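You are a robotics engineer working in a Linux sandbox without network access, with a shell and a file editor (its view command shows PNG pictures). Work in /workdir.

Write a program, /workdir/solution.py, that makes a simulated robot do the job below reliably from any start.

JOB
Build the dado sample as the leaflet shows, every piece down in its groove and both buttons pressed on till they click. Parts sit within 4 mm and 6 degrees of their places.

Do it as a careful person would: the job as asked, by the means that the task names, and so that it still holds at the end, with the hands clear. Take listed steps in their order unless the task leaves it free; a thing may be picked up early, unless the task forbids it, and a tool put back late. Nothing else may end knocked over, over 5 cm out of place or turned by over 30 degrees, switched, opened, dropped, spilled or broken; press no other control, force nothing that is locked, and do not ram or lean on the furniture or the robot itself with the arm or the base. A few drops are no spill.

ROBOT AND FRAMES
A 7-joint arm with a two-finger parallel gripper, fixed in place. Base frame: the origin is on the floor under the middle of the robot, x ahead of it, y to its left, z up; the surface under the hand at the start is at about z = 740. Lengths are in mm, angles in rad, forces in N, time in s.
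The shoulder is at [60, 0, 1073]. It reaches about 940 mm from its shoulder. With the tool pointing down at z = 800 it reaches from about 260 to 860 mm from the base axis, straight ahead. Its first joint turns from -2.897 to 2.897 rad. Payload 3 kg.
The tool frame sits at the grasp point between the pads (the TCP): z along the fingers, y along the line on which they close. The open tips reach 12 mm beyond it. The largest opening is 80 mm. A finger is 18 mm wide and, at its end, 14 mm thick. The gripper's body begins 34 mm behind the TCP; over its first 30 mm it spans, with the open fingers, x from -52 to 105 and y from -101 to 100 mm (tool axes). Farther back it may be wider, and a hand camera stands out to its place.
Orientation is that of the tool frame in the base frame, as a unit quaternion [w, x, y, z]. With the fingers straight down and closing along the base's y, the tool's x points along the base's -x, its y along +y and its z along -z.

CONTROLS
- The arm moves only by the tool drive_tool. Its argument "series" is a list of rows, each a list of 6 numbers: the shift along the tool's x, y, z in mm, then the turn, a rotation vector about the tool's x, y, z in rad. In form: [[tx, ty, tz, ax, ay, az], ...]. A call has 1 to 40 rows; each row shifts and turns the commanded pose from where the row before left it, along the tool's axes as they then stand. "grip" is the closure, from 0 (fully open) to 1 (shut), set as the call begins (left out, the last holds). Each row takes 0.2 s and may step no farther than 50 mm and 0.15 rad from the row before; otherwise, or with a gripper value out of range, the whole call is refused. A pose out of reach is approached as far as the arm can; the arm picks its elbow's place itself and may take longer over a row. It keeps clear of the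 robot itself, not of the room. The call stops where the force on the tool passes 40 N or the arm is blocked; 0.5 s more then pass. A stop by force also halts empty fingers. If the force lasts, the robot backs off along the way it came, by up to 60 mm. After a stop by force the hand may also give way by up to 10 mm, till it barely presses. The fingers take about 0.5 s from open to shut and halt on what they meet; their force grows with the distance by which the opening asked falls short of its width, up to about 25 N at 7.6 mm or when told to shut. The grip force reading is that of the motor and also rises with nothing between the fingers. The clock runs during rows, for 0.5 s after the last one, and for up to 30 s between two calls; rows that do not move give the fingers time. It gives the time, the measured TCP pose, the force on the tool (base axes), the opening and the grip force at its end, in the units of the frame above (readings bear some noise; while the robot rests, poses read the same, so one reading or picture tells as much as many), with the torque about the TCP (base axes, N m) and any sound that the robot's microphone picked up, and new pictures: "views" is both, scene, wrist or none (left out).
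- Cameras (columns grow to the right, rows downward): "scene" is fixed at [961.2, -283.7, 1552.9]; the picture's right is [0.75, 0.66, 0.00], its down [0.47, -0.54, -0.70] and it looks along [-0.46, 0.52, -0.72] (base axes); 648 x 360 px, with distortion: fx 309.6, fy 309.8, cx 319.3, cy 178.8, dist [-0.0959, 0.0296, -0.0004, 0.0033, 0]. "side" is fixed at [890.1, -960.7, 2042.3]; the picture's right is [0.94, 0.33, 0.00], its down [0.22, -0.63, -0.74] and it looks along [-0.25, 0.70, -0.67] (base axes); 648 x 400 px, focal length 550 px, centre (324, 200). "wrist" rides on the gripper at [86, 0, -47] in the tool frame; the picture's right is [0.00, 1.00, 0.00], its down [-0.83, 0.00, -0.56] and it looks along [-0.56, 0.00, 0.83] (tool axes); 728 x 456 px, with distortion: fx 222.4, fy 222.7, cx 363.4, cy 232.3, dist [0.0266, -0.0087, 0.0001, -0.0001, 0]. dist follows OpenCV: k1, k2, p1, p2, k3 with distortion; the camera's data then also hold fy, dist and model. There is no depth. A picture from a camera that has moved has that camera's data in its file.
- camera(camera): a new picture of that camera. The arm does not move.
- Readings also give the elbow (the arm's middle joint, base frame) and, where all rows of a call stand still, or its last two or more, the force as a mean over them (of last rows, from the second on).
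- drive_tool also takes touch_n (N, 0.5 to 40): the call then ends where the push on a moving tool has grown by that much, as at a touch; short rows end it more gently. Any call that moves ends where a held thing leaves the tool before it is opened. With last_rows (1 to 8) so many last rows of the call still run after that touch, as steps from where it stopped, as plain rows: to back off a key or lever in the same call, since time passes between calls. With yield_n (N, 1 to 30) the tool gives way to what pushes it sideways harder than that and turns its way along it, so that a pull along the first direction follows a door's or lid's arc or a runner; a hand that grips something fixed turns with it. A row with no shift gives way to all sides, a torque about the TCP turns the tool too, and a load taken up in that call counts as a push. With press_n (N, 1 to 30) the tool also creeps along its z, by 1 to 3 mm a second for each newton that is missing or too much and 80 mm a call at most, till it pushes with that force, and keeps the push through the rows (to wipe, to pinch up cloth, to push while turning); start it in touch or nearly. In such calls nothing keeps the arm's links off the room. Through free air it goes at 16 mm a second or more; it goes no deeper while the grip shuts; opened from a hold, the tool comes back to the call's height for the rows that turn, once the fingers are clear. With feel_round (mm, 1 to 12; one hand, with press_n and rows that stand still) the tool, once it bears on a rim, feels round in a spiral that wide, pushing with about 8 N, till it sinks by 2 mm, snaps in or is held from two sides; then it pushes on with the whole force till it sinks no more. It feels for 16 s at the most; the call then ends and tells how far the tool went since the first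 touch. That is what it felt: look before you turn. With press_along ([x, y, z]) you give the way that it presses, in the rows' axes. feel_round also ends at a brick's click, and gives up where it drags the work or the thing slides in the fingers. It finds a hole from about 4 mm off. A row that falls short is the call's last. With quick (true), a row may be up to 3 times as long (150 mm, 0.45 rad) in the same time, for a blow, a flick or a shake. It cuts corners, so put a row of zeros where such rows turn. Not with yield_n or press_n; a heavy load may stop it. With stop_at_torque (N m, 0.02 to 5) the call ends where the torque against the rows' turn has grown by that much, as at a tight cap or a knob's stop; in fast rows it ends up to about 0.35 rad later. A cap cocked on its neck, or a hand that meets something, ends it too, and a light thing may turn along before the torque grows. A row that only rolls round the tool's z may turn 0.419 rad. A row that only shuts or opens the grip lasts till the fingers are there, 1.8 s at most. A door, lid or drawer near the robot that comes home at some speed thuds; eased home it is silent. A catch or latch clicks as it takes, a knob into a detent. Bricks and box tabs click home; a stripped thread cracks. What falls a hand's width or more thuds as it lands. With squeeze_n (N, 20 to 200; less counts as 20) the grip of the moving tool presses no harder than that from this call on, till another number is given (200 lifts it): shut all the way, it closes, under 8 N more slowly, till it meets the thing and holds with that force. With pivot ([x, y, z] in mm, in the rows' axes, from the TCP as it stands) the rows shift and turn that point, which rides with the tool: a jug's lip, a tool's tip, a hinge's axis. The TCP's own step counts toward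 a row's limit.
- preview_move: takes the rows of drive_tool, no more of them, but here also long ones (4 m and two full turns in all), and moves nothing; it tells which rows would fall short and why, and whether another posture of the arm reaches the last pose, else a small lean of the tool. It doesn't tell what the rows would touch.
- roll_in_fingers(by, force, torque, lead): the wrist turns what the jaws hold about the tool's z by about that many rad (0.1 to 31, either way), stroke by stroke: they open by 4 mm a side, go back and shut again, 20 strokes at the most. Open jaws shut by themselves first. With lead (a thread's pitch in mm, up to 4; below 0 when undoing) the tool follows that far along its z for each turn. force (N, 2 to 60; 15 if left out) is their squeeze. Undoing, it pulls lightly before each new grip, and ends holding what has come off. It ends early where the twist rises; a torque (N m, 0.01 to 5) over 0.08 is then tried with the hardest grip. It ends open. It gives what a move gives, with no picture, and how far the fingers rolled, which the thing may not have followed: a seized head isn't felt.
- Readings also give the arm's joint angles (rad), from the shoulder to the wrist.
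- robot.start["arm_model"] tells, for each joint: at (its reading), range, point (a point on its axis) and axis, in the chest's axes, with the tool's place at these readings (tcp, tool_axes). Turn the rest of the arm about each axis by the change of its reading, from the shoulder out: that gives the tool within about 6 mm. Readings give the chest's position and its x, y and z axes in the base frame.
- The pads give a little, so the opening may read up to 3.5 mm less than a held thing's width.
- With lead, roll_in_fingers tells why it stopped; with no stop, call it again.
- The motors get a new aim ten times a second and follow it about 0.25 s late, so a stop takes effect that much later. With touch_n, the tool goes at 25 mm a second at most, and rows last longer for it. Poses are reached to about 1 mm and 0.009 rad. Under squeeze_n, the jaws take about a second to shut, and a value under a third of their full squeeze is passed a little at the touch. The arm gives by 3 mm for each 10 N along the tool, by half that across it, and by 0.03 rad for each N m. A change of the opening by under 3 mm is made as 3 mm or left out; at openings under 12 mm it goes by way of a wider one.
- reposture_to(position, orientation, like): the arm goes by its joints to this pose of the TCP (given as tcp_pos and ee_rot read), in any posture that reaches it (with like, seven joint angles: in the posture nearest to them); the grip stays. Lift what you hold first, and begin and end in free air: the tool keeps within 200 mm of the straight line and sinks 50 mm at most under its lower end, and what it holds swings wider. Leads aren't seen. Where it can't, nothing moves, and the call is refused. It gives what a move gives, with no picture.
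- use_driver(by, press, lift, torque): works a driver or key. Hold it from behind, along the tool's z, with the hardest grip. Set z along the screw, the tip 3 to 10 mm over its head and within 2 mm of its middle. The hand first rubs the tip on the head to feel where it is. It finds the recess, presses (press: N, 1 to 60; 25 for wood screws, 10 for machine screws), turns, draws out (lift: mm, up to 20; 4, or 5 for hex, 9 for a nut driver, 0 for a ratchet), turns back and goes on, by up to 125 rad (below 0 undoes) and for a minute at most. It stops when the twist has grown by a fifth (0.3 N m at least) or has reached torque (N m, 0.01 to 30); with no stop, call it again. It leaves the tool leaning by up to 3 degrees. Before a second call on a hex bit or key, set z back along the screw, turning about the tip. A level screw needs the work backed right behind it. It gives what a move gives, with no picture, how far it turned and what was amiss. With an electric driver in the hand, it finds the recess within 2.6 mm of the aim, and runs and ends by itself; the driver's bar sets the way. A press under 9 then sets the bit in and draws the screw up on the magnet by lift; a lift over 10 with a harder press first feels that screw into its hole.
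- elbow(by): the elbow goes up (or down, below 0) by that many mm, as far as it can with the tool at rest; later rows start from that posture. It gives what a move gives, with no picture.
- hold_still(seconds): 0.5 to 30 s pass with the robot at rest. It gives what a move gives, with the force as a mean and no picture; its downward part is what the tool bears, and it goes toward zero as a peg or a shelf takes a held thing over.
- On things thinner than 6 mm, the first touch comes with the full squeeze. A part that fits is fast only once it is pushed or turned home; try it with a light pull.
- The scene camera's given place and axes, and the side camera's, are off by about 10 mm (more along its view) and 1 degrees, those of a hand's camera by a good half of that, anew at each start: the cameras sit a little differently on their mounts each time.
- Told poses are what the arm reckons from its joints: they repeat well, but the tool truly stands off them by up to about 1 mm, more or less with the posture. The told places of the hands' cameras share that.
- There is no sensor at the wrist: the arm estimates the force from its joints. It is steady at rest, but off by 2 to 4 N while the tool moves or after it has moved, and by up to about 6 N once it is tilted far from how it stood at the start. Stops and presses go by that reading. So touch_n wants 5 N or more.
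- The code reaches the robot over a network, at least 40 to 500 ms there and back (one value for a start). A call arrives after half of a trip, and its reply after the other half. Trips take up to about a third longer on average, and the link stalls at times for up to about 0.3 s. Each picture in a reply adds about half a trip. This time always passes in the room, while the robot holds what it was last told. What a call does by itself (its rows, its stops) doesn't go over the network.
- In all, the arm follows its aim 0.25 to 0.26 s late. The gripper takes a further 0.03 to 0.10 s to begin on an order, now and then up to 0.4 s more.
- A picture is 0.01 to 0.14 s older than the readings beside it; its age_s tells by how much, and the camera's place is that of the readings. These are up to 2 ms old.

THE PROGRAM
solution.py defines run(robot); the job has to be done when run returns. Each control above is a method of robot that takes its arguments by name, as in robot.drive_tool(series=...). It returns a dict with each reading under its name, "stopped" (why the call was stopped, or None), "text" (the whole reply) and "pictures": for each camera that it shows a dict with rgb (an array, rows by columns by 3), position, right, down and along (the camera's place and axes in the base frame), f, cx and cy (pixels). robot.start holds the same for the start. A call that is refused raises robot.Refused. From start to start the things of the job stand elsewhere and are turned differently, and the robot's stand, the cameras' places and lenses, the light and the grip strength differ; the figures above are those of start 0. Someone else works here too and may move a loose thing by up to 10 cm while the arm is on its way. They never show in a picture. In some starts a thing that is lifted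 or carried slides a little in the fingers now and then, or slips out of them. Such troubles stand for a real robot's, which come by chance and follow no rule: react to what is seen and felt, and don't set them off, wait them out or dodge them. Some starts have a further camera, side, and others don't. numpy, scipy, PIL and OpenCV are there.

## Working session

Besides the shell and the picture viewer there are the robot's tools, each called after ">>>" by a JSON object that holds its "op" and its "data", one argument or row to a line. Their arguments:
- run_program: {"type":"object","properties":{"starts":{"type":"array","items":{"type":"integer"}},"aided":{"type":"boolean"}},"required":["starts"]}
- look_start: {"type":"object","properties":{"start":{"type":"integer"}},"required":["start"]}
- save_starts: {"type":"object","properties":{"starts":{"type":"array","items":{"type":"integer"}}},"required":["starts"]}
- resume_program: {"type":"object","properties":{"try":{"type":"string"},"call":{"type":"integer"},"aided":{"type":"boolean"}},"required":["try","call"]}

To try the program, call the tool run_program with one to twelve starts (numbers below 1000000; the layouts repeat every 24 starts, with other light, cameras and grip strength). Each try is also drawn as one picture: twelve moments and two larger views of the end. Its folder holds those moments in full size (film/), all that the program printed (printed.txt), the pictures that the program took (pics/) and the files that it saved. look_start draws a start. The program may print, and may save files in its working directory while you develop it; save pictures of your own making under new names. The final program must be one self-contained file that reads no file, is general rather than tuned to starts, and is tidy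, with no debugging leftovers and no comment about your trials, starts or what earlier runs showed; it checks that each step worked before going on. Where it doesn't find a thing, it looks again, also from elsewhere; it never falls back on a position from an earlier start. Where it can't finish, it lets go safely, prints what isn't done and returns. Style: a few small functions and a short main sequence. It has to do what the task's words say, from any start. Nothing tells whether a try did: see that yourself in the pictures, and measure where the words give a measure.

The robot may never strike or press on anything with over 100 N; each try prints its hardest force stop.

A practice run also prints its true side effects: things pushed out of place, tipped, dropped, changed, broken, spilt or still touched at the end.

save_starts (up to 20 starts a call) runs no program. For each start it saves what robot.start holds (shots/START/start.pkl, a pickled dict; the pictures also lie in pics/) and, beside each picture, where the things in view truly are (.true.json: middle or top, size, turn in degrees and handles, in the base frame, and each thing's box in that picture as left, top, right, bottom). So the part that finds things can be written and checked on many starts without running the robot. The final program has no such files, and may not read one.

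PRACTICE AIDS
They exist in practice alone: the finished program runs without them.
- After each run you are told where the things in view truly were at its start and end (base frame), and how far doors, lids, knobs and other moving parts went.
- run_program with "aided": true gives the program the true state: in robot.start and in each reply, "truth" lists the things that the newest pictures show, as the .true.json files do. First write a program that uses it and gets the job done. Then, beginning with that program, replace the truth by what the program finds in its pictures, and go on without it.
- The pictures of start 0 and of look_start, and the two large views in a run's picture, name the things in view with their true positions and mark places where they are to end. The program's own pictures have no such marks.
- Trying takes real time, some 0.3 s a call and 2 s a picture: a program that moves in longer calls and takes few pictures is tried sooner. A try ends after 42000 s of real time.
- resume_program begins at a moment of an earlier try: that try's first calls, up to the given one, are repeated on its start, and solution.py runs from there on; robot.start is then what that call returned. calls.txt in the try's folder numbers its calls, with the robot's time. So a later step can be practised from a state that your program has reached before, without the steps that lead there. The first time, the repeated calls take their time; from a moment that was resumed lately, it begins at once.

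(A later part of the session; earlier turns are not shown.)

```bash
cd /workdir; cat src/j_work.py
```

```text
# ---------------------------------------------------------------- looking round

SURVEY = [(0, -90, 6, 90), (-360, -80, 18, 90), (-340, -20, 7, 0), (-100, -80, 16, -90), (130, -20, 32, 90),
          (340, -20, 7, 180), (360, -80, 18, 90)]  # x and y of what is looked at, the camera's lean and its bearing
OTHER_VIEWS = sorted(itertools.product((0, 15, -15, 30), (0, 30, -30, 60, -60, 100, -100, 140, -140, 180), (0, 50, 100, 180)),
                     key=lambda change: np.abs(change) @ (2, 1, 0.7))
STORE = {SKIRTING: -92, SHOE: -136, TOP_RAIL: -184, CHAIR_RAIL: -238.5}
UNSEEN = Boxes.of([(*TABLE_SPAN[:4], 0, 260)])


class Trouble(Exception):
    """Something didn't go as planned."""


def demand(condition, complaint):
    if not condition:
        raise Trouble(complaint)


def bearing_of(way):
    return np.degrees(np.arctan2(way[1], way[0]))


class Scout:
    """Takes the hand's camera round and keeps the bench's account of things true."""

    def __init__(self, robot):
        self.arm, self.held, self.grasp = Arm(robot), None, None
        pictures = [Picture(data, self.arm.pose, 80) for data in robot.start["pictures"].values()]
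        self.bench = Bench(spot_board(pictures)[0], pictures)

    def hazards(self):
        """All that stands about, with much, little and no room round each loose part in case it has been moved."""
        loose = [apply(part.pose, part.kind.shape.corners) for part in self.bench.loose(self.held)]
        return [Boxes.join([self.bench.boxes(self.held), ROBOT_FOOT,
                            Boxes.of([np.c_[corners.min(0) - (room, room, 0), corners.max(0) + (room, room, 0)] for corners in loose if room])])
                for room in (90, 30, 0)]

    def aim(self, target, lean, bearing, distance, hazards, hiders=NOTHING):
        """Points the camera at a target from about that side, or from as near to that as the arm can get."""
        arm = self.arm
        for tip, turn, further in OTHER_VIEWS:
            tool = arm.looking(target, lean + tip, bearing + turn, distance + further)
            hand = hand_boxes(80).at(tool)
            if hand.gap(hazards[0]) < 25 or hiders.hides(apply(tool, arm.camera[:3, 3]), target[None])[0]:
                continue
            if arm.joints.strain(arm.joints.posture(tool)) < 0.7 and arm.travel(tool, hazards):
                return True
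        return False

    def survey(self, turn=0):
        """Pictures of the whole table from well above it."""
        kit = self.bench.kit
        hazards = [Boxes.join([UNSEEN.at(kit).grown(-less), ROBOT_FOOT]) for less in (0, 70)]
        self.arm.grip(80)
        pictures = [self.arm.picture() for x, y, lean, bearing in SURVEY
                    if self.aim(apply(kit, (x, y, 0)), lean, bearing + turn + bearing_of(kit[:3, 0]), 430, hazards)]
        demand(len(pictures) > 2, "the arm can't get round the table")
        return pictures

    def find_kit(self):
        """Finds the board, and from its edges how the camera really sits. Gives the pictures that this took."""
        for turn in (0, 25, -25):
            pictures = self.survey(turn)
            rough = spot_board(pictures)[0]
            mount, kit, merit = max((calibrate(pictures, rough @ frame(y * Y)) for y in (-15, 0, 15)), key=lambda fit: fit[2])
            self.bench = Bench(kit, pictures)
            LOG(self, 'kit', None, None, len(pictures), '%.2f' % merit, delta(np.eye(4), mount), delta(rough, kit))
            if merit > 0.2:
                self.arm.mount = mount
                for picture in pictures:
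                    picture.pose = picture.pose @ mount
                return pictures
        raise Trouble("the board isn't to be seen")

    def take_stock(self):
        """Finds the leaflet and the parts. Those that don't show well are looked for again when they are needed."""
        pictures, bench = self.find_kit(), self.bench
        bench = self.bench
        bench.parts = [Part(BEADBOARD, bench.kit @ frame((x, y, 0))) for x in (-RACK_X, RACK_X) for y in RACK_YS]
        for kind in (LEAFLET, SKIRTING, CHAIR_RAIL, TOP_RAIL, SHOE, POST, POST, PLINTH, PLINTH, BUTTON, BUTTON):
            part = Part(kind, bench.kit @ frame(STORE[kind] * Y) if kind in STORE else None)
            sure, pose = search(bench, part, pictures, bench.spots(kind), 5)
            part.pose = pose if sure > LIKELY or kind is LEAFLET else None
            part.pictures = pictures
            bench.parts.append(part)
            LOG(self, 'stock', None, part, '%.1f' % sure, where(self, kind, pose))
        LOG(self, 'survey', pictures, None)

    def look(self, near_base=False):
        """A picture whose place has been set right by the kit's edges in it, and the tool's place with it."""
        picture, bench = self.arm.picture(), self.bench
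        if self.held:
            self.held.pose = picture.tool @ self.grasp
        self.arm.drift = bench.register(picture, near_base, self.held)
        picture.move(self.arm.drift)
        if self.held:
            self.held.pose = picture.tool @ self.grasp
        return picture

    def locate(self, part):
        """Finds the part from close by and from three sides, looking further afield if it has gone."""
        bench, distance = self.bench, 150 + 0.35 * part.kind.shape.size.max()
        self.arm.grip(80)
        for turn in (0, 25, -25, 40):
            if part.pose is None:
                sure, part.pose = search(bench, part, self.survey(turn), bench.spots(part.kind), 5)
                LOG(self, 'sought', None, part, '%.1f' % sure, where(self, part.kind, part.pose))
            was, spots = part.middle, bench.spots(part.kind)
            part.pictures = [self.look() for side in (-70, 0, 70)
                             if self.aim(was, 25, bearing_of(was) + side + turn, distance, self.hazards(), bench.boxes(part))]
            demand(part.pictures, f"there is no way to look at the {part.kind.name}")
            sure, part.pose = search(bench, part, part.pictures, spots[np.linalg.norm(spots - was, axis=1) < 170], 3)
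            LOG(self, 'locate', part.pictures, part, '%.1f' % sure, where(self, part.kind, part.pose), 'moved %.1f' % np.linalg.norm(part.middle - was))
            if sure < LIKELY:
                part.pose = None
            elif np.linalg.norm(part.middle - was) < 40:
                part.checked += 1
                return
        raise Trouble(f"a {part.kind.name} isn't to be found")

    def look_at_held(self, near_base, slack=0.35):
        """Finds how the part sits between the pads. False if it doesn't show."""
        picture, part = self.look(near_base), self.held
        merit, pose = in_hand(self.bench, part, picture, slack)
        change = delta(np.eye(4), inv(picture.tool) @ pose @ inv(self.grasp))  # DEV
        if merit > 0.22:
            part.pose, self.grasp = pose, inv(picture.tool) @ pose
        LOG(self, 'held', picture, part, '%.2f' % merit, change, self.bench.note, 'base %.2f' % self.bench.merit, delta(np.eye(4), self.bench.own), delta(picture.tool, self.arm.told))
        return merit > 0.22

    def find_base(self):
        """Looks whether the base is still where it was."""
        bench = self.bench
        for distance in (420, 260):
            if self.aim(apply(bench.base, 30 * Z), 25, bearing_of(bench.base[:3, 1]), distance, self.hazards()):
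                picture = self.look(True)
                LOG(self, 'base', picture, None, '%.2f' % bench.merit, delta(bench.kit, bench.base))


# ---------------------------------------------------------------- the work

PECKS = [(0, 0, 0)] + [(x * r, y * r, 0) for r in (0.5, 1.0, 1.6) for x, y in ((0, 1), (0, -1), (1.4, 0), (-1.4, 0))]


def squared(grasp, planned):
    """The part's pose in the hand once the pads have centred it and laid it flat."""
    off = grasp @ inv(planned)
    return frame(off[:3, 3] * (1, 0, 1), rotvec(off) * Y) @ planned


class Builder(Scout):
    """Moves the parts."""

    def go(self, tool):
        load = self.held.kind.shape.bulk.at(self.grasp) if self.held else NOTHING
        demand(self.arm.travel(tool, self.hazards(), load), self.arm.reply["stopped"] or "there is no way for the arm")

    def lower(self, by, force=6):
        """Goes straight down, till something is touched at the latest."""
        steps = between(self.arm.pose, shifted(self.arm.pose, -by * Z), 1.5)
        self.arm.drive(steps[:4] + steps[4:-7:3] + steps[4:][-7:], touch_n=force)
        self.check_hold()

    def check_hold(self):
        demand(not self.held or self.arm.opening > self.held.kind.shape.size.min() - 4, "a part has left the fingers")

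    def clearance(self, part, tool):
        """How far the tool has to be raised for the fingers to be well above the part."""
        return max(45, part.boxes.corners()[:, 2].max() + 20 - finger_boxes(40).at(tool).corners()[:, 2].min())

    def hover(self, part, move):
        """Goes over the part and looks again. False if it isn't as the move takes it to be."""
        planned, tool = part.pose, part.pose @ move.like @ move.hold.tool
        self.go(shifted(tool, self.clearance(part, tool) * Z))
        picture = self.look()
        merit, pose = fitted(self.bench, part, planned, [*part.pictures, picture], (6, 4, 3, 2, 1.5))
        near = shown(part.kind.shape, pose, [picture], self.bench.boxes(part))
        LOG(self, 'hover', picture, part, '%.2f %.2f' % (merit, near), delta(planned, pose))
        if near < 0.25 / 3 ** part.checked - 0.01:
            self.locate(part)
            return False
        part.pose, part.pictures = pose, [*part.pictures, picture]
        return part.kind.same(pose, planned, 5)

    def pick(self, part, move):
        arm, hold = self.arm, move.hold
        part.pose = part.pose @ move.like
        tool = part.pose @ hold.tool
        arm.grip(room_for(tool, hold.width, self.bench.boxes(part))[0])
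        arm.settle(shifted(tool, (self.clearance(part, tool) - 12) * Z), within=0.6)
        arm.drive([*between(arm.pose, tool), tool], touch_n=6)
        LOG(self, 'down', None, part, delta(tool, arm.pose), arm.reply['stopped'], '%.1f' % arm.opening)
        demand(apart(arm.pose, tool)[0] < 2.5, f"the fingers don't get round the {part.kind.name}")
        arm.grip(0)
        LOG(self, 'grip', None, part, delta(tool, arm.pose), '%.1f' % arm.opening, arm.reply['gripper_force'])
        demand(abs(arm.opening - hold.width + 1) < 3.5, f"the fingers have missed the {part.kind.name}")
        part.pictures = []
        self.held, self.grasp = part, squared(inv(arm.pose) @ part.pose, inv(hold.tool))
        demand(arm.rise(30), f"the {part.kind.name} doesn't come up")

    def underside(self, place):
        """The corners, in the tool's frame, that the held part stands on at that place."""
        corners = self.held.kind.shape.corners
        heights = apply(place, corners)[:, 2]
        return apply(self.grasp, corners[heights < heights.min() + 1])

    def heights(self, place):
        """How far these corners are above that place."""
        corners = self.underside(place)
        return (apply(self.arm.pose, corners) - apply(place @ inv(self.grasp), corners))[:, 2]

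    def come_over(self, place, height, within):
        self.arm.settle(shifted(place, height * Z) @ inv(self.grasp), self.underside(place), within)

    def carry(self, place, height, near_base):
        self.go(shifted(place, height * Z) @ inv(self.grasp))
        self.check_hold()
        shows = self.look_at_held(near_base, 0.8)
        hand = hand_boxes(self.arm.opening).at(place @ inv(self.grasp))
        demand((shows or self.held.kind is BUTTON or not near_base) and hand.gap(self.bench.boxes(self.held)) > -2.5,
               f"the {self.held.kind.name} has slid too far in the fingers")

    def put_down(self, place):
        self.carry(place, 25, False)
        self.come_over(place, 10, 0.6)
        self.lower(self.heights(place).min() + 6)
        LOG(self, 'floor', None, self.held, delta(place, self.arm.pose @ self.grasp), bool(self.arm.reply['stopped']))
        demand(self.heights(place).min() < 9, f"the {self.held.kind.name} doesn't get down to its rest")
        self.let_go()

    def enter(self, seat, mouth, stop, pecks):
        """Takes the held part through a mouth down to a stop (heights above its seat) by small tries. Gives the one that went."""
        arm, part, base = self.arm, self.held, self.bench
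        for peck in pecks:
            height = self.heights(base.base @ seat).min()
            if height < mouth + 6:
                arm.drive([shifted(arm.pose, (mouth + 9 - height) * Z)])
                self.look_at_held(True)
            place = base.base @ seat
            self.lower(self.heights(place).min() - mouth - 4)
            self.come_over(place @ frame(peck), mouth + 2.5, 0.25)
            before = delta(place, arm.pose @ self.grasp)  # DEV
            self.lower(mouth + 2.5 - (stop or -4))
            touched = arm.reply['stopped']  # DEV
            if part.kind.long:
                self.look_at_held(True)
            LOG(self, 'peck', None, part, mouth, peck, before, '->', delta(place, arm.pose @ self.grasp), '%.1f' % self.heights(place).max(), bool(touched))
            if self.heights(place).max() < min(stop + 3.5 + 5 * (part.kind is BUTTON), mouth - 2):
                return peck
        raise Trouble(f"the {part.kind.name} doesn't go in")

    def insert(self, place, mouths):
        """Carries the held part over its place on the base, takes it down through the mouths above that, and lets go."""
        seat, pecks = inv(self.bench.base) @ place, PECKS
        self.carry(place, mouths[0] + 22, True)
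        for mouth, stop in zip(mouths, [mouth + 5 for mouth in mouths[1:]] + [0]):
            went = self.enter(seat, mouth, stop, pecks)
            pecks = sorted(PECKS, key=lambda peck: peck != went)
        lever = (self.arm.pose[:3, 3] - place[:3, 3]) @ place[:3, 0]
        if abs(lever) > 30:  # draws a rail's far end off the groove's rim, should it ride there
            self.arm.drive([shifted(self.arm.pose, np.sign(lever) * by * place[:3, 0] + 0.5 * Z) for by in (1, 2, 2, 0.8, 0.8)])
        self.let_go()

    def let_go(self):
        arm, part = self.arm, self.held
        part.pose, part.checked, self.held = arm.pose @ self.grasp, 0, None
        arm.grip(room_for(arm.pose, arm.opening + 0.5, self.bench.boxes(part))[0])
        arm.rise(self.clearance(part, arm.pose))

    def rake(self, part):
        """Pushes a part that lies against or on a ledge clear of it with the open fingers, so that they get round it."""
        arm, obstacles = self.arm, self.bench.boxes(part)
        across = unit(np.cross(Z, part.pose[:3, part.kind.shape.size.argmax()]))
        half, steps = np.ptp(part.boxes.corners() @ across) / 2, np.arange(-50, 51)
        heights = ground(obstacles, part.middle + np.outer(steps, across))
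        if heights[0] < heights[-1]:
            across, heights = -across, heights[::-1]
        ledge, top = steps[heights > heights[0] - 1].max(), part.boxes.corners()[:, 2].max()
        end = apply(inv(self.bench.kit), part.middle + (ledge + 20 + half) * across)
        demand(ledge < 25 and top > heights[0] + 4 and end[1] > TABLE_SPAN[2] + 10, f"there is no way to take the {part.kind.name}")
        start = (part.middle - (half + 15) * across) * (1, 1, 0) + (heights[0] + 12) * Z
        tool = min((frame(start, np.c_[x, np.cross(x, Z), -Z]) for x in (across, -across)),
                   key=lambda T: arm.joints.strain(arm.joints.posture(T)) - hand_boxes(80).at(T).gap(obstacles.take(obstacles.c[:, 2] > heights[0] + 10)))
        arm.grip(80)
        self.go(shifted(tool, 40 * Z))
        self.lower(44)
        arm.rise(1.5)
        arm.drive(between(arm.pose, shifted(arm.pose, ((part.middle - arm.pose[:3, 3]) @ across + ledge + 11) * across), 1.5), touch_n=12)
        LOG(self, 'rake', None, part, ledge, delta(tool, arm.pose), arm.reply['stopped'])
        arm.drive([shifted(arm.pose, -4 * across)])
        arm.rise(60)
        self.locate(part)

    def park(self, part, keep_clear=NOTHING, pinned=()):
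        """Puts a part aside, the same way up."""
        keep_clear = Boxes.join([keep_clear, WORK_ROOM.at(self.bench.kit)])
        rests = [rest for rest in rests_for(self.bench, part, keep_clear) if rest[0][2, :3] @ part.pose[2, :3] > 0.8]
        self.bring(part, rests, (), keep_clear, pinned)

    def bring(self, part, goals, mouths=(), keep_clear=NOTHING, pinned=()):
        """Brings a part to one of the goals, by way of rests if need be, and moves aside what is in the way."""
        bench = self.bench
        for _ in range(12):
            if part.pose is None or part.kind in (PLINTH, CHAIR_RAIL, BUTTON) and not part.checked:
                self.locate(part)
            planner = Planner(self.arm.joints, bench, part, bench.loose(part, *pinned))
            move = planner.first_move(goals, rests_for(bench, part, keep_clear))
            LOG(self, 'plan', None, part, move and plan_words(self, part, move))
            if not move:
                self.rake(part)
            elif move.blockers:
                self.park(move.blockers[0], Boxes.join([keep_clear, move.room.grown(15)]), (*pinned, part))
            elif self.hover(part, move):
                self.pick(part, move)
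                if move.last and mouths:
                    self.insert(move.place, mouths)
                else:
                    self.put_down(move.place)
                if move.last:
                    return
        raise Trouble(f"the {part.kind.name} doesn't get to its place")

    def fetch(self, part):
        """Brings a small part to the front if it lies where the work will bar the way to it."""
        for _ in range(3):
            if part.kind in (PLINTH, BUTTON) and part.pose is not None and BEHIND.depth(apply(inv(self.bench.kit), part.middle[None]))[0] < 0:
                try:
                    self.park(part)
                except Trouble as trouble:
                    print("Trying again:", trouble)
                    self.recover()

    def recover(self):
        """Gets the hand free after some trouble, with what it holds put down safely."""
        arm, part = self.arm, self.held
        if part and arm.opening > 5:
            arm.rise(30)
            planner = Planner(arm.joints, self.bench, part, [])
            rest = planner.rest_for(Hold(inv(self.grasp), arm.opening, 0), rests_for(self.bench, part))
            try:
                demand(rest is not None, "there is no rest")
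                self.put_down(rest)
            except Trouble:
                arm.drive(between(arm.pose, shifted(arm.pose, -400 * Z)), touch_n=6)
                self.let_go()
        else:
            if part:
                part.pose = None
            self.held = None
            arm.grip(max(arm.opening, 20))
            arm.rise(60)

    def press(self, button, home, clicks):
        """Presses a button on with the shut fingers, harder each time, till there has been one more click."""
        arm = self.arm
        top = home @ frame((0, 0, BUTTON.shape.size[2] + 12)) @ turned(X, 180)
        tool = min((top @ turned(Z, angle) for angle in range(0, 360, 90)), key=lambda T: apart(T, arm.pose)[1])
        arm.grip(0)
        self.go(shifted(tool, 25 * Z))
        for force in (15, 26, 40):
            if arm.clicks == clicks:
                arm.settle(shifted(tool, 10 * Z), within=0.6)
                arm.drive(between(arm.pose, shifted(tool, -29 * Z), 1.1), touch_n=force)
                LOG(self, 'press', None, button, force, delta(tool, arm.pose), arm.reply['ft_force'], arm.reply.get('heard'))
                arm.rise(12)
        arm.rise(45)
        demand(arm.clicks > clicks, "a button doesn't click")

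    def sits(self, part, home):
        """Whether the part is seen to be down in its place, rather than riding on a rim with one end or both."""
        bench, shape = self.bench, part.kind.shape
        for side in (None, 0, 35, -35)[int(part.kind.long):]:
            if side is not None:
                self.aim(part.middle, 50, bearing_of(bench.base[:3, 1]) + side, 150 + shape.size[0] / 5, self.hazards())
            picture, hiders, fits = self.look(True), bench.boxes(part), []
            for up, tip, roll in [(0, 0, 0), (4, 1, 0), (4, -1, 0), (8, 0, 0)] + [(2.5, 0, 0.37), (2.5, 0, -0.37)] * (part.kind is SHOE):
                pose = home @ frame(up * Z, (roll, tip * 8 / max(shape.size[0], 200), 0))
                pose = align([(shape, pose)], [picture], hiders, frame(part.middle), [0.7] * 3 + [0.01] * 3, (5, 4, 3, 2, 1.5)) @ pose
                fits.append((shown(shape, pose, [picture], hiders) - 0.004 * up, pose))
            merit, pose = max(fits, key=lambda fit: fit[0])
            LOG(self, 'after', picture, part, side, '%.2f' % merit, delta(home, pose), *('%.2f' % fit[0] for fit in fits), 'base %.2f' % bench.merit, delta(bench.kit, bench.base))
            if merit > 0.3 and part.kind.down_in(pose, home):
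                return True
        return False

    def fit(self, kind, foot, mouths):
        """One step of the leaflet. False if it can't be done."""
        bench, clicks = self.bench, self.arm.clicks

        def home():
            return bench.base @ frame(foot)
        part = min((p for p in bench.parts if p.kind is kind and not p.seated),
                   key=lambda p: 1e4 if p.pose is None else np.linalg.norm(p.middle - home()[:3, 3]))
        for attempt in range(6):
            try:
                if attempt:
                    self.find_base()
                    self.locate(part)
                if not attempt or not kind.down_in(part.pose, home() @ frame(2.5 * (kind is BUTTON) * Z)):
                    self.bring(part, [(home() @ like, 0) for like in kind.alike], mouths)
                    demand(kind is BUTTON or self.sits(part, min((home() @ like for like in kind.alike), key=lambda T: apart(T, part.pose)[1])),
                           f"the {kind.name} doesn't sit in its place")
                if kind is BUTTON:
                    self.press(part, home(), clicks)
                part.pose, part.seated = home(), True
                return True
            except Trouble as trouble:
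                print("Trying again:", trouble)
                self.recover()
        return False
```

```bash
cd /workdir; cat src/a_geom.py src/b_shapes.py src/b2_kit.py src/b3_parts.py
```

```text
import functools
import itertools
from collections import namedtuple

import cv2
import numpy as np
from numpy.linalg import inv
from scipy import ndimage
from scipy.spatial import ConvexHull, cKDTree
from scipy.spatial.transform import Rotation

X, Y, Z = np.eye(3)


# ---------------------------------------------------------------- geometry

def unit(v):
    return v / np.linalg.norm(v, axis=-1, keepdims=True)


def frame(pos=(0, 0, 0), rot=None):
    """A 4x4 pose from a position and a rotation (matrix or rotation vector)."""
    T = np.eye(4)
    T[:3, 3] = pos
    if rot is not None:
        rot = np.asarray(rot, float)
        T[:3, :3] = rot if rot.ndim == 2 else cv2.Rodrigues(rot)[0]
    return T


def turned(axis, degrees):
    return frame(rot=np.radians(degrees) * np.asarray(axis, float))


def shifted(T, by):
    return frame(by) @ T


def apply(T, points):
    return np.asarray(points, float) @ T[:3, :3].T + T[:3, 3]


def rotvec(R):
    return Rotation.from_matrix(R[:3, :3]).as_rotvec()


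def apart(A, B):
    """Distance (mm) and angle (degrees) between two poses."""
    return np.linalg.norm(A[:3, 3] - B[:3, 3]), np.degrees(np.linalg.norm(rotvec(inv(A) @ B)))


def between(A, B, mm=4.0, degrees=0.7):
    """Poses along the straight way from A (left out) to B."""
    dist, angle = apart(A, B)
    n = int(max(1, np.ceil(dist / mm), np.ceil(angle / degrees)))
    turn = rotvec(inv(A) @ B)
    return [frame(A[:3, 3] + (B[:3, 3] - A[:3, 3]) * k, (A @ frame(rot=turn * k))[:3, :3])
            for k in np.arange(1, n + 1) / n]


class Boxes:
    """A set of oriented boxes: middles c, axes R and half sizes h."""

    def __init__(self, c, R, h):
        self.c, self.R, self.h = c, R, h

    @staticmethod
    def of(spans):
        """From rows of (x0, x1, y0, y1, z0, z1)."""
        s = np.array(spans, float).reshape(-1, 3, 2)
        return Boxes(s.mean(2), np.tile(np.eye(3), (len(s), 1, 1)), np.ptp(s, axis=2) / 2)

    @staticmethod
    def join(sets):
        sets = [Boxes.of([])] + list(sets)
        return Boxes(*(np.concatenate([getattr(s, k) for s in sets]) for k in "cRh"))

    def at(self, T):
        return Boxes(apply(T, self.c), T[:3, :3] @ self.R, self.h)

    def take(self, which):
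        return Boxes(self.c[which], self.R[which], self.h[which])

    def grown(self, by):
        return Boxes(self.c, self.R, self.h + by)

    def corners(self):
        signs = np.array(list(itertools.product((-1, 1), repeat=3)))
        return (self.c[:, None] + np.einsum("bij,bkj->bki", self.R, signs * self.h[:, None])).reshape(-1, 3)

    def local(self, points):
        return np.einsum("bji,nbj->nbi", self.R, points[:, None] - self.c)

    def depth(self, points):
        """How far each point lies outside the boxes (below 0: inside)."""
        return (np.abs(self.local(points)) - self.h).max(2).min(1, initial=1e3)

    def hides(self, eye, points, slack=0.6):
        """Which points have a box between them and the eye."""
        way, to_box = points - eye, self.c - eye
        reach = np.linalg.norm(way, axis=1)
        n, b = np.nonzero((to_box ** 2).sum(1) - (way @ to_box.T / reach[:, None]) ** 2 < (self.h ** 2).sum(1))
        start, way = self.local(eye[None])[0][b], np.einsum("nji,nj->ni", self.R[b], way[n]) + 1e-9
        low, high = (-self.h[b] - start) / way, (self.h[b] - start) / way
        inside = np.minimum(np.maximum(low, high).min(1), 1) - np.maximum(np.minimum(low, high).max(1), 0)
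        return np.bincount(n[inside * reach[n] > slack], minlength=len(points)) > 0

    def gap(self, other, far=30.0):
        """The least distance to other boxes by separating axes (below 0: overlap), far at most."""
        spread = [np.einsum("bij,bj->bi", np.abs(s.R), s.h) for s in (self, other)]
        i, j = np.nonzero((np.abs(self.c[:, None] - other.c) - spread[0][:, None] - spread[1] < far).all(2))
        if not len(i):
            return far
        A, B = self.R[i].transpose(0, 2, 1), other.R[j].transpose(0, 2, 1)
        axes = np.concatenate([A, B, np.cross(A[:, :, None], B[:, None]).reshape(-1, 9, 3)], 1)
        size = np.linalg.norm(axes, axis=2)
        span = np.abs(axes @ (self.c[i] - other.c[j])[:, :, None])
        span -= np.abs(axes @ self.R[i]) @ self.h[i][:, :, None] + np.abs(axes @ other.R[j]) @ other.h[j][:, :, None]
        return min(far, np.where(size > 1e-3, span[:, :, 0] / np.maximum(size, 1e-3), -1e9).max(1).min())


NOTHING = Boxes.of([])


# ---------------------------------------------------------------- shapes

def carve(spans, cuts):
    """Boxes that are left of the spans when the cuts are taken out."""
    spans = [np.array(s, float).reshape(3, 2) for s in spans]
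    for cut in np.array(cuts, float).reshape(-1, 3, 2):
        left = []
        for s in spans:
            if (np.minimum(s[:, 1], cut[:, 1]) <= np.maximum(s[:, 0], cut[:, 0])).any():
                left.append(s)
                continue
            for axis, end in itertools.product((2, 1, 0), (0, 1)):
                if s[axis, 0] < cut[axis, end] < s[axis, 1]:
                    left.append(s.copy())
                    left[-1][axis, 1 - end] = s[axis, end] = cut[axis, end]
        spans = left
    return spans


def along_edge(a, b, pitch):
    n = int(np.clip(np.linalg.norm(b - a) / pitch, 1, 36))
    return a + (b - a) * ((np.arange(n) + 0.5) / n)[:, None]


def prism(profile, half):
    """Corners of a (y, z) profile drawn out along x."""
    return [(x, y, z) for x in (-half, half) for y, z in profile]


def lathe(profile, sides=20):
    """Corners of a (radius, z) profile turned about z."""
    return [(r * np.cos(a), r * np.sin(a), z) for r, z in profile for a in np.arange(sides) * 2 * np.pi / sides]


class Shape:
    """A thing made of boxes less cuts, of convex hulls, and of round holes (x, y, z, radius, facing) drawn on it.

    It keeps points on its edges, each with the edge's way and the normals of the two faces that meet there.
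    """

    def __init__(self, spans=(), cuts=(), hulls=(), holes=(), pitch=3.0, bulk=None):
        self.solid = Boxes.of(carve(spans, cuts))
        self.bulk = Boxes.join([self.solid, Boxes.of(bulk or [np.c_[np.min(h, 0), np.max(h, 0)] for h in hulls])])
        rows = [*self._box_edges([*spans, *cuts], pitch), *self._hull_edges(hulls, pitch), *self._rims(holes)]
        self.points, self.ways, self.face_a, self.face_b = np.array(rows).transpose(1, 0, 2)
        self.crease = (self.face_a * self.face_b).sum(1) < 0.77
        self.corners = np.concatenate([self.solid.corners(), *hulls])
        self.corners = self.corners[ConvexHull(self.corners).vertices]
        self.low, self.high = self.corners.min(0), self.corners.max(0)
        self.middle, self.size = (self.low + self.high) / 2, self.high - self.low

    def _box_edges(self, spans, pitch):
        quarters = np.array([(1, 1), (1, -1), (-1, -1), (-1, 1)])
        for s, k in itertools.product(np.array(spans, float).reshape(-1, 3, 2), range(3)):
            i, j = (k + 1) % 3, (k + 2) % 3
            across = np.eye(3)[[i, j]]
            for corner in itertools.product(s[i], s[j]):
                ends = np.array(corner) @ across + np.outer(s[k], np.eye(3)[k])
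                for p in along_edge(*ends, pitch):
                    filled = self.solid.depth(p + 0.2 * quarters @ across) < 1e-6
                    if filled.sum() % 2:
                        out = -quarters[filled].sum(0)
                        yield p, np.eye(3)[k], out[0] * across[0], out[1] * across[1]

    def _hull_edges(self, hulls, pitch):
        for corners in hulls:
            hull = ConvexHull(corners)
            for f, k in itertools.product(range(len(hull.simplices)), range(3)):
                g = hull.neighbors[f, k]
                normals = hull.equations[[f, g], :3]
                if f < g and normals[0] @ normals[1] < 0.9999:
                    a, b = hull.points[np.delete(hull.simplices[f], k)]
                    points = along_edge(a, b, pitch)
                    yield from ((p, unit(b - a), *normals) for p in points[self.solid.depth(points) > 0.1])

    @staticmethod
    def _rims(holes):
        for (x, y, z, r, facing), a in itertools.product(holes, np.arange(16) * np.pi / 8):
            out = np.array([np.cos(a), np.sin(a), 0])
            yield (x, y, z) + r * out, np.cross(Z, out), facing * Z, np.zeros(3)

    def facing(self, eye, index):
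        """Those of the indexed edge points that show as an edge to an eye given in the shape's frame."""
        to_eye = unit(eye - self.points[index])
        a, b = (to_eye * self.face_a[index]).sum(1), (to_eye * self.face_b[index]).sum(1)
        return index[np.where(self.crease[index], np.maximum(a, b) > 0.05, a * b < 0)]


# ---------------------------------------------------------------- the kit (mm; x along the base, y to its back, z up from the board)

def both_ends(span):
    return [span, (-span[1], -span[0], *span[2:])]


TABLE_Z, BOARD_THICK = 740.0, 12.0
RACK_X, RACK_YS = 265.0, (-200, -140, -80, -20)
BOARD_SPAN = (-430, 430, -265, 65, -BOARD_THICK, 0)
TABLE_SPAN = (-610, 610, -322, 505, -BOARD_THICK - 40, -BOARD_THICK)
BOARD = Shape([BOARD_SPAN])
FITTINGS = Shape(
    [BOARD_SPAN, *both_ends((235, 295, -225, 25, 0, 18)), *both_ends((334.5, 386.5, -98, -62, 0, 14)),
     *both_ends((334.5, 386.5, -16, 36, 0, 22))],
    [*[s for y in RACK_YS for s in both_ends((244, 286, y - 6.6, y + 6.6, 0, 18))],
     *both_ends((344.2, 376.6, -88.6, -71.4, 0, 14)), *both_ends((351, 370, -2.6, 22.6, 0, 22))], pitch=4,
    bulk=both_ends((98, 122, -85.4, -79, 0, 13)) + both_ends((98, 122, -105, -98.6, 0, 13)))
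BASE = Shape(
    [(-185, 185, -55, 40, 0, 30)],
    [(-146.5, 146.5, -6.6, 6.6, 18, 30), (-136.8, 136.8, -23, -9.8, 20, 30), (-133.8, 133.8, -41, -25.8, 25, 30),
     *both_ends((146.5, 165.5, -12.5, 12.5, 8, 30)), *both_ends((139.9, 172.1, -35.6, -18.4, 20, 30))], pitch=3)


class Kind:
    """A sort of part. Its origin is the middle of its foot, z is up and its front looks to -y.

    spots: x, y and z values of where the pads may sit. alike: turns that leave it as it was.
    flips: turns after which it fills about the same room. faces: the ways in which it can rest.
    """

    def __init__(self, name, colour, shape, spots=(), alike=(), lean=None):
        self.name, self.colour, self.shape, self.spots, self.round = name, colour, shape, spots, len(alike) > 1
        self.long = shape.size[0] > 100
        self.alike, self.flips = [np.eye(4)] + [self.about_middle(turn) for turn in alike], [np.eye(4)]
        for R in () if lean else Rotation.create_group("O").as_matrix():
            flip = self.about_middle(frame(rot=R))
            if np.abs(np.abs(R) @ shape.size - shape.size).max() < 6.5 and not any(self.same(flip, f) for f in self.flips):
                self.flips.append(flip)
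        ups = [turned(X, lean)] if lean else [turned(X, a) for a in (0, 90, 180, 270)] + [turned(Y, 90), turned(Y, 270)]
        self.faces = [up[:3, :3] for up in ups if lean or self.round or self.steady(up[:3, :3])]

    def steady(self, R):
        """Whether the part stays standing when it is put down turned like this."""
        corners = (self.shape.corners - self.shape.middle) @ R.T
        foot = corners[corners[:, 2] < corners[:, 2].min() + 0.1, :2]
        return min(*foot.max(0), *-foot.min(0)) > max(3.5, corners[:, 2].max() / 12)

    def same(self, A, B, mm=3.0, degrees=10.0):
        """Whether two poses of such a part are as good as one."""
        A, B = (T @ frame(self.shape.middle) for T in (A, B))
        if self.round:
            return apart(A, B)[0] < mm and A[:3, 2] @ B[:3, 2] > np.cos(np.radians(degrees))
        return any(np.less(apart(A @ frame(rot=like[:3, :3]), B), (mm, degrees)).all() for like in self.alike)

    def down_in(self, pose, home):
        """Whether a part in this pose is at home with all of its foot."""
        rise = (apply(pose, self.shape.corners) - home[:3, 3]) @ home[:3, 2]
        return self.same(pose, home, 4, 6) and rise.max() < self.shape.size[2] + 3

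    def about_middle(self, turn):
        return frame(self.shape.middle) @ turn @ frame(-self.shape.middle)


SHOE = Kind("shoe moulding", "cream",
            Shape(hulls=[prism([(7, 0), (-7, 0), (-7, 9), (-4.4, 14.4), (1.6, 18.3), (7, 19)], 133)], pitch=1.5),
            ((52, -52), (0,), (15.5, 11)))
SKIRTING = Kind("skirting board", "green",
                Shape(hulls=[prism([(6, 0), (-6, 0), (-6, 38.3), (2, 48), (6, 48)], 136)], pitch=1.5,
                      bulk=[(-136, 136, -6, 6, 0, 41), (-136, 136, -3.8, 6, 41, 44.5), (-136, 136, -1, 6, 44.5, 48)]),
                ((55, -55), (0,), (35, 24)))
POST = Kind("post", "cream",
            Shape([(-18, 18, -15, 15, 22, 150), (-9, 9, -12, 12, 0, 22)], both_ends((9, 18, -6.5, 6.5, 22, 150)),
                  [lathe([(5, 150), (5, 175.5), (3, 178)])], pitch=2),
            ((0, -10, 10), (0, -7, 7), (144, 120, 95, 65, 35)), [turned(Z, 180)])
PLINTH = Kind("plinth block", "green",
              Shape(hulls=[prism([(6, 0), (-6, 0)], 13.5) + prism([(8, 2), (-8, 2), (-8, 59), (8, 59)], 15.5)
                           + prism([(5, 62), (-5, 62)], 12.3)], pitch=2),
              ((0, -7, 7), (0, -4, 4, -7.5, 7.5), (52, 56, 44, 31)), [turned(Z, 180)])
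BEADBOARD = Kind("beadboard", "green",
                 Shape([(-20.2, 15.2, -6, 6, 0, 122), (15.2, 20.2, -1.9, 1.9, 0, 122)],
                       [(-20.2, -14.7, -2.6, 2.6, 0, 122)], pitch=2),
                 ((-2, -7, 4), (0, -4, 4), (112, 100, 80, 61)), [turned(X, 180)])
TOP_RAIL = Kind("top rail", "cream",
                Shape([(-136.5, 136.5, -12, 12, 0, 28), (-145, 145, -5.5, 5.5, 14, 28)], [(-136.5, 136.5, -6.6, 6.6, 0, 10)],
                      pitch=2),
                ((55, -55), (0,), (17, 21)), [turned(Z, 180)])
CHAIR_RAIL = Kind("chair rail", "green",
                  Shape(hulls=[prism([(18, 0), (-17, 0), (-28, 9.3), (-28, 14.3), (-23.7, 18), (18, 18)], 185)],
                        holes=[(x, 0, z, 5.8, up) for x in (-156, 156) for z, up in ((18, 1), (0, -1))]),
                  ((0,), (-5,), (12, 15, 18, 20)))
BUTTON = Kind("button", "red",
              Shape(hulls=[lathe([(11, 0), (11, 12.6), (10.6, 13.6), (7.4, 16.9), (6.5, 17.3)])], holes=[(0, 0, 0, 5, -1)]),
              ((0,), (0, -3, 3), (11.5, 14, 6.5, 3)), [turned(Z, angle) for angle in range(30, 360, 30)])
LEAFLET = Kind("leaflet", "paper", Shape([(-210, 210, 0, 297, -2, 0), (-2, 2, -6, 0, -2, 0)], pitch=10), lean=60)


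# The leaflet's steps: what, where its foot belongs, and the heights above that at which it enters something.
STEPS = [(SHOE, (0, -33.4, 25), (5,)), (SKIRTING, (0, -16.4, 20), (10,)),
         *[(POST, (x, 0, 8), (38, 22)) for x in (-156, 156)], *[(PLINTH, (x, -27, 20), (138, 10)) for x in (-156, 156)],
         (BEADBOARD, (-126, 0, 18), (140, 12)), *[(BEADBOARD, (x, 0, 18), (122, 12)) for x in range(-90, 91, 36)],
         (BEADBOARD, (126, 0, 18), (140, 122, 12)), (TOP_RAIL, (0, 0, 130), (28, 14)), (CHAIR_RAIL, (0, 0, 158), (28,)),
         *[(BUTTON, (x, 0, 176), (10,)) for x in (-156, 156)]]
```

```bash
cd /workdir; cat src/c_arm.py src/g_arm.py src/i_plan.py
```

```text
# ---------------------------------------------------------------- the arm

PALM = Boxes.of([(-21, 21, -102, 102, -46, -34), (-26, 26, -104, 104, -62, -46), (-32, 32, -104, 104, -105, -62),
                 (-52, -30, -18, 18, -84, -41), (70, 108, -18, 18, -80, -38), (20, 90, -8, 8, -108, -58),
                 (-45, 45, -45, 45, -165, -100), (-33, 33, -100, 0, -145, -100)])
OPEN_TIPS = Shape(hulls=[list(itertools.product((8.98, 9), (49.2 * side, 54.15 * side), (-5.7, 9.3))) for side in (-1, 1)],
                  pitch=2)


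def finger_boxes(opening):
    rows = []
    for side in (-1, 1):
        for half, inner, outer, z0, z1 in ((9, 0, 14.5, -6, 12), (10, 1, 21, -13, -6), (10.5, 3, 27, -36, -13)):
            rows.append((-half, half, side * (opening / 2 + inner), side * (opening / 2 + outer), z0, z1))
    return Boxes.of(rows)


def hand_boxes(opening):
    return Boxes.join([PALM, finger_boxes(opening)])


class Kinematics:
    """The arm's joints, from the model that the robot tells."""

    def __init__(self, start):
        model = start["arm_model"]
        chest = frame(start["chest position"], np.array(start["chest axes"]).T)
        self.at = np.array(model["at"])
        self.low, self.high = np.array(model["range"]).T
        self.points = apply(chest, model["point"])
        self.axes = unit(np.array(model["axis"]) @ chest[:3, :3].T)
        self.tool = chest @ frame(model["tcp"], Rotation.from_matrix(np.array(model["tool_axes"]).T).as_matrix())

    def chain(self, q):
        """The tool's pose and each joint's point and axis."""
        T, points, axes = np.eye(4), [], []
        for p, a, angle in zip(self.points, self.axes, q - self.at):
            points.append(T[:3, :3] @ p + T[:3, 3])
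            axes.append(T[:3, :3] @ a)
            step = frame(rot=a * angle)
            step[:3, 3] = p - step[:3, :3] @ p
            T = T @ step
        return T @ self.tool, np.array(points), np.array(axes)

    def margin(self, q):
        return min((q - self.low).min(), (self.high - q).min())

    def solve(self, goal, q, easing=0):
        """Joint angles near q that reach the goal, drawn off their limits for some rounds; None if there are none."""
        q = np.array(q, float)
        for k in range(easing + 20):
            T, points, axes = self.chain(q)
            miss = np.r_[(goal[:3, 3] - T[:3, 3]) / 300, cv2.Rodrigues(goal[:3, :3] @ T[:3, :3].T)[0][:, 0]]
            if np.abs(miss).max() < 2e-3 and k >= easing:
                return q
            J = np.r_[np.cross(axes, T[:3, 3] - points).T / 300, axes.T]
            back = J.T @ inv(J @ J.T + 1e-3 * np.eye(6))
            ease = np.maximum(self.low + 0.35 - q, 0) - np.maximum(q - self.high + 0.35, 0)
            ease[2] -= 0.2 * q[2]
            step = back @ miss + (ease - back @ J @ ease) * (k < easing)
            q = np.clip(q + step / max(1, np.abs(step).max() / 0.5), self.low, self.high)
        return None

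    def posture(self, goal):
        """Joint angles, with the elbow up, for a tool pose; None if it is out of reach."""
        wrist = apply(goal, (0, 0, -207)) - self.points[1]
        q = np.array([np.arctan2(wrist[1], wrist[0]), 0.3, 0, 1.9, 0, 0.8, 0])
        twist = (inv(self.chain(q)[0]) @ goal)[:3, :3]
        roll = np.arctan2(twist[1, 0] - twist[0, 1], twist[0, 0] + twist[1, 1])
        middle = (self.low[6] + self.high[6]) / 2
        q[6] = np.clip((roll - middle + np.pi) % (2 * np.pi) - np.pi + middle, self.low[6], self.high[6])
        return self.solve(goal, q, 10) if np.linalg.norm(wrist) < 830 else None

    def strain(self, q):
        """How awkward a posture is, with the elbow swung out or a joint near its end; infinite if it won't do."""
        return np.inf if q is None or self.margin(q) < 0.08 else abs(q[2]) + 8 * max(0, 0.25 - self.margin(q))

    def links(self, q):
        """Boxes round the wrist and the forearm."""
        T, points, axes = self.chain(q)
        head, forearm = apply(T, (0, 0, -207)), unit(np.cross(axes[5], axes[4]))
        wrist_axes = np.c_[np.cross(axes[5], axes[6]), axes[5], axes[6]]
        return Boxes(np.array([head, points[5], points[5] - 130 * axes[4]]),
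                     np.array([wrist_axes, wrist_axes, np.c_[forearm, axes[4], axes[5]]]),
                     np.array([(48, 65, 58), (52, 95, 55), (58, 170, 105)], float))


def paced(poses, stride):
    """Some of the closely spaced poses, so that a move starts and ends gently, and a pause."""
    n = int(len(poses) / stride) + 1
    t = np.arange(1, n + 1) / n
    return [poses[int(k)] for k in np.ceil((3 - 2 * t) * t * t * len(poses) - 1e-9) - 1] + [poses[-1]]


def stepped(a, b, pitch):
    """Evenly spaced joint angles from a (left out) to b."""
    return np.linspace(a, b, int(np.ceil(np.abs(b - a).max() / pitch)) + 1)[1:]


class Arm:
    """The robot with what has been learnt of it: where its camera sits and how far its readings are off."""

    def __init__(self, robot):
        self.robot, self.reply, self.joints = robot, robot.start, Kinematics(robot.start)
        self.drift, self.mount, self.clicks = np.eye(4), np.eye(4), 0
        self.camera = inv(self.told) @ camera_pose(robot.start["pictures"]["wrist"])

    @property
    def told(self):
        w, x, y, z = self.reply["ee_rot"]
        return frame(self.reply["tcp_pos"], Rotation.from_quat([x, y, z, w]).as_matrix())

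    @property
    def pose(self):
        return self.drift @ self.told

    @property
    def opening(self):
        return self.reply["gripper_width"]

    def drive(self, aims, **options):
        """Leads the tool through these poses. False if it was stopped or fell short."""
        poses = [self.pose]
        for aim in aims:
            poses += between(poses[-1], aim, 48, 8.3)
        steps = [inv(a) @ b for a, b in zip(poses, poses[1:])]
        for k in range(0, len(steps), 40):
            rows = [[*step[:3, 3].tolist(), *rotvec(step).tolist()] for step in steps[k:k + 40]]
            self.reply = self.robot.drive_tool(series=rows, **options)
            self.clicks += any(sound in str(self.reply.get("heard")) for sound in ("snap", "click"))
            if self.reply["stopped"] or apart(self.pose, poses[k + len(rows)])[0] > 15:
                return False
        return True

    def follow(self, legs, stride=7, **options):
        return self.drive([pose for leg in legs for pose in paced(leg, stride)], **options)

    def rise(self, by):
        return self.follow([between(self.pose, shifted(self.pose, by * Z))])

    def grip(self, opening):
        self.drive([self.pose], grip=float(np.clip(1 - opening / 80, 0, 1)))

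    def settle(self, goal, points=((0, 0, 0),), within=0.25):
        """Brings points that ride with the tool to their places. The joints stick, so each try comes from a little above."""
        for k in range(12):
            misses = apply(goal, points) - apply(self.pose, points)
            miss = misses.mean(0)
            askew = k < 6 and (apart(self.pose, goal)[1] > 0.35 or np.abs(misses - miss)[:, :2].max() > 1.5 * within)
            if np.abs(miss * (1, 1, 0.4)).max() < within and not askew:
                return
            aim = goal if askew else shifted(self.pose, miss)
            if not self.drive([shifted(aim, 2.5 * Z), aim, aim], touch_n=10):
                return

    def picture(self):
        """A picture from the hand. Its place is taken from the tool's, with which the camera's told place doesn't quite agree."""
        self.reply = {**self.reply, **self.robot.camera(camera="wrist")}
        data = self.reply["pictures"]["wrist"]
        tool = frame(self.reply["tcp_pos"], (camera_pose(data) @ inv(self.camera))[:3, :3])
        picture = Picture(data, tool, self.opening)
        picture.pose = tool @ self.camera @ self.mount
        return picture

    def looking(self, target, lean, bearing, distance):
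        """The tool's pose that points the camera at a target, leaning from straight down towards a bearing."""
        view = turned(Z, bearing) @ turned(Y, -lean) @ frame(rot=np.c_[Y, X, -Z])
        return frame(target) @ view @ frame((0, 0, -distance)) @ inv(self.camera)

    def crossing(self, goal, obstacles, load):
        """Postures from over the tool to over the goal, on the lowest way that keeps arm and load well clear."""
        joints, body = self.joints, Boxes.join([hand_boxes(self.opening), load])

        def clear(q):
            return Boxes.join([body.at(joints.chain(q)[0]), joints.links(q)]).gap(obstacles) > 20
        ends, ways = [None, None], []
        for height in np.arange(min(self.pose[2, 3], goal[2, 3]), TABLE_Z + 560, 20):
            higher = [joints.posture(shifted(T, max(0, height - T[2, 3]) * Z)) for T in (self.pose, goal)]
            ends = [new if np.isfinite(joints.strain(new)) else old for old, new in zip(ends, higher)]
            if all(q is not None and clear(q) for q in ends):
                ways += [(height + 1500 * lift, np.array(ends) - lift * np.eye(7)[1], ends) for lift in (0, 0.15, 0.3, 0.5)]
                ways.sort(key=lambda way: way[0])
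            while ways and (ways[0][0] <= height or height >= TABLE_Z + 540):
                _, lifted, (first, last) = ways.pop(0)
                knots = [first, *lifted, last]
                if all(clear(q) for a, b in zip(knots, knots[1:]) for q in stepped(a, b, 0.06)):
                    return [first] + [q for a, b in zip(knots, knots[1:]) for q in stepped(a, b, 0.8)]
        return None

    def travel(self, goal, hazards, load=NOTHING):
        """Goes up, across and straight down to the goal, clear of the widest hazards that leave a way. False if it can't."""
        way = next(filter(None, (self.crossing(goal, obstacles, load) for obstacles in hazards)), None)
        if way is None or not self.rise(self.joints.chain(way[0])[0][2, 3] - self.pose[2, 3]):
            return False
        for q in way[1:]:
            T = self.joints.chain(q)[0]
            x, y, z, w = Rotation.from_matrix(T[:3, :3]).as_quat().tolist()
            try:
                self.reply = self.robot.reposture_to(position=T[:3, 3].tolist(), orientation=[w, x, y, z], like=q.tolist())
            except self.robot.Refused as refusal:
                print("REFUSED", refusal, q, self.reply["joint angles"])  # DEV
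                return False
            if self.reply["stopped"]:
                return False
        return self.follow([between(self.pose, goal)])


# ---------------------------------------------------------------- how to get a part to a place

PAD_AHEAD = 3.0
LEANS = (0, 10, 20, 35, 45, 55, 70, 80)
FINGER_GAPS = (10.0, 6.0, 4.0, 2.5)
ROBOT_FOOT = Boxes.of([(-150, 200, -150, 150, 0, 1250)])
WORK_ROOM = Boxes.of([(-290, 290, -200, -55, -20, 40)])
BEHIND = Boxes.of([(-300, 300, 40, 500, -100, 100)])
Hold = namedtuple("Hold", "tool width cost")  # the tool's pose in the part's frame and the width between the pads
Effort = namedtuple("Effort", "cost blockers room", defaults=([], NOTHING))
OUT_OF_REACH = Effort(np.inf)
Move = namedtuple("Move", "like hold place last blockers room")


@functools.cache
def holds_of(kind):
    shape, found = kind.shape, []
    for axis in np.flatnonzero(shape.size < 60)[:1 if kind.round else 3]:
        spots = [(shape.middle[k],) if k == axis else values for k, values in enumerate(kind.spots)]
        for ranked, side, quarter, angle in itertools.product(itertools.product(*map(enumerate, spots)), (1, -1), range(4), LEANS):
            (ranks, spot), y, z = zip(*ranked), side * np.eye(3)[axis], np.eye(3)[axis - 1]
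            tool = frame(spot, np.c_[np.cross(y, z), y, z]) @ turned(Y, 90 * quarter + angle) @ frame(-PAD_AHEAD * Z)
            end_in_sight = abs(spot[0]) < 20 or min(spot[0] * tool[0, [0, 2]]) > -1
            if end_in_sight and PALM.at(tool).gap(shape.bulk) > 2.5:
                found.append(Hold(tool, shape.size[axis], 0.1 * sum(ranks)))
    return found


def room_for(tool, width, obstacles):
    """The widest opening that leaves the fingers as much room outside as inside, and the hand's clearance then."""
    gaps = [hand_boxes(width + 2 * gap).at(tool).gap(obstacles, 12) for gap in FINGER_GAPS]
    best = np.argmax(np.minimum(gaps, FINGER_GAPS) + 0.01 * np.array(gaps))
    return width + 2 * FINGER_GAPS[best], gaps[best]


def rests_for(bench, part, keep_clear=NOTHING):
    """Poses in which the part can be put down for a while, on flat ground and away from tall things, each with a cost."""
    shape, pitch, rests = part.kind.shape, 8, []
    plan = lattice((-596, 600, -316, 120), pitch)
    grid = apply(bench.kit, plan)
    spots, level = grid.reshape(-1, 3), bench.kit[2, 3] + 1
    spots[:, 2] = ground(Boxes.join([bench.boxes(part), BEHIND.grown(-30).at(bench.kit), keep_clear]), spots)
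    cost = np.maximum(130 - pitch * ndimage.distance_transform_edt(grid[..., 2] < level + 50), 0).ravel() / 60
    cost += np.maximum(np.abs(np.linalg.norm(spots[:, :2], axis=1) - 540) - 100, 0) / 100
    cost += np.linalg.norm(plan + 130 * Y, axis=2).ravel() / 600 + np.where(spots[:, 2] < level, 0, np.inf)
    for face, yaw in itertools.product(part.kind.faces, range(0, 360, 30)):
        R, lift = turned(Z, yaw)[:3, :3] @ face, np.abs(face[2]) @ shape.size / 2
        footprint = (np.abs(lattice((-200, 201, -200, 201), pitch) @ R) < shape.size / 2 + 12).all(2).astype(np.uint8)
        flat = cv2.morphologyEx(grid[..., 2], cv2.MORPH_GRADIENT, footprint, borderValue=0).ravel() < 1
        free = np.flatnonzero(flat & np.isfinite(cost) & (not part.kind.round or abs(face[2, 2]) > 0.9))
        for k in free[fittest(spots[free] / 4, -cost[free], 4, 1)]:
            rests.append((frame(spots[k] + lift * Z, bench.kit[:3, :3] @ R) @ frame(-shape.middle), cost[k]))
    if part.kind.round and not any(other.kind is BEADBOARD for other in bench.loose()):
        for x, y, yaw, side in itertools.product((-RACK_X, RACK_X), RACK_YS[:2], (90, 270), (90, 270)):
            cradled = frame((x, y, 26.8)) @ turned(Z, yaw) @ turned(X, side)  # on its side over an empty slot, so it can't roll
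            rests.append((bench.kit @ cradled @ frame(-shape.middle), 0))
    return rests


def cheapest_way(cost, first, last):
    """The cheapest chain (place, hold), (next place, same hold), ... of up to four moves from a first place to a last."""
    reach, trail, best, way = np.where(first, 0, np.inf).astype(cost.dtype), [], np.inf, []
    while len(trail) < 4 and reach.min() + 3 < best:
        trail.append((reach, (reach[:, None] + cost).min(0)))
        reach = (trail[-1][1] + cost).min(1) + 3
        place = np.where(last, reach, np.inf).argmin()
        if last[place] and reach[place] < best:
            best, way = reach[place], []
            for before, held in trail[::-1]:
                hold = (held + cost[place]).argmin()
                way = [((before + cost[:, hold]).argmin(), hold), (place, hold)] + way
                place = way[0][0]
    return way


class Planner:
    """Finds how to bring a part to one of some goals, by way of rests and with loose parts moved aside if need be."""

    def __init__(self, joints, bench, part, movable):
        self.joints, self.bench, self.part, self.holds = joints, bench, part, holds_of(part.kind)
        self.movable = {other: other.boxes.grown(2.5 * (other.kind.shape.size[2] > 55)) for other in movable}
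        self.fixed = Boxes.join([bench.boxes(part, *movable), ROBOT_FOOT])

    def leanings(self, place):
        """For each hold, how far the hand leans and the part's weight twists it; infinite where it is under the table."""
        tools = place @ np.array([hold.tool for hold in self.holds])
        lowest = (tools[:, 2, :3] @ hand_boxes(30).corners().T).min(1) + tools[:, 2, 3]
        lean, tilt = np.arccos(np.clip(-tools[:, 2, 2], -1, 1)), np.abs(tools[:, 2, 1])
        lever = np.linalg.norm((tools[:, :3, 3] - apply(place, self.part.kind.shape.middle))[:, :2], axis=1)
        return np.where(((lowest > TABLE_Z) | (tilt > 0.1)) & (lean < 1.6) & (tilt < 0.65),
                        lean + 2 * tilt + lever / 40 + [hold.cost for hold in self.holds], np.inf)

    def effort(self, place, hold):
        """How awkward this hold is there (infinite: can't be done), the loose parts in its way, and the room it takes."""
        tool = place @ hold.tool
        hand = hand_boxes(hold.width + 2 * FINGER_GAPS[-1]).at(tool)
        if hand.gap(self.fixed, 2) < 1.2:
            return Effort(np.inf)
        low = self.joints.posture(tool)
        strain = np.inf if low is None else max(map(self.joints.strain, (low, self.joints.posture(shifted(tool, 120 * Z)))))
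        if strain > 2 or self.joints.links(low).gap(self.fixed) < 10:
            return OUT_OF_REACH
        room = Boxes.join([hand.grown(0.5), self.joints.links(low).grown(8)])
        blockers = [other for other, boxes in self.movable.items() if room.gap(boxes, 1) < 0]
        staying = Boxes.join([self.fixed, *(boxes for other, boxes in self.movable.items() if other not in blockers)])
        tight = max(0, 3 / (room_for(tool, hold.width, staying)[1] + 0.5) - 0.5)
        return Effort(tight + max(0, strain - 0.25) + 6 * len(blockers), blockers, room)

    def first_move(self, goals, rests):
        """The first move of the best way, if there is one, given (pose, cost) of the goals and of the rests."""
        alike, known = self.part.kind.alike, {}
        places, prices = zip(*[(self.part.pose @ like, 0) for like in alike], *goals, *rests)
        cost = np.array([self.leanings(place) + price + 0.2 for place, price in zip(places, prices)], np.float32)
        index, turns = np.arange(len(places)) - len(alike), np.array([hold.tool[:3, :3] for hold in self.holds])
        while len(known) < 6000:
            way = cheapest_way(cost, index < 0, (index >= 0) & (index < len(goals)))
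            for place, hold in sorted(set(way) - set(known)):
                effort = known[place, hold] = self.effort(places[place], self.holds[hold])
                cost[place, hold] += effort.cost - 0.2
                if effort is OUT_OF_REACH:
                    cost[place, (turns == turns[hold]).all((1, 2))] += 3
                if effort.cost > 0.2:
                    break
            else:
                efforts = [known[stop] for stop in way]
                return way and Move(alike[way[0][0]], self.holds[way[0][1]], places[way[1][0]], len(way) == 2,
                                    sum((e.blockers for e in efforts), []), Boxes.join(e.room for e in efforts))

    def rest_for(self, hold, rests):
        """The best of the rests that can be reached with this hold, if any."""
        self.holds = [hold]
        rests = sorted(((self.leanings(place)[0] + price, place) for place, price in rests), key=lambda rest: rest[0])
        return next((place for cost, place in rests if cost < np.inf and self.effort(place, hold).cost < np.inf), None)
```

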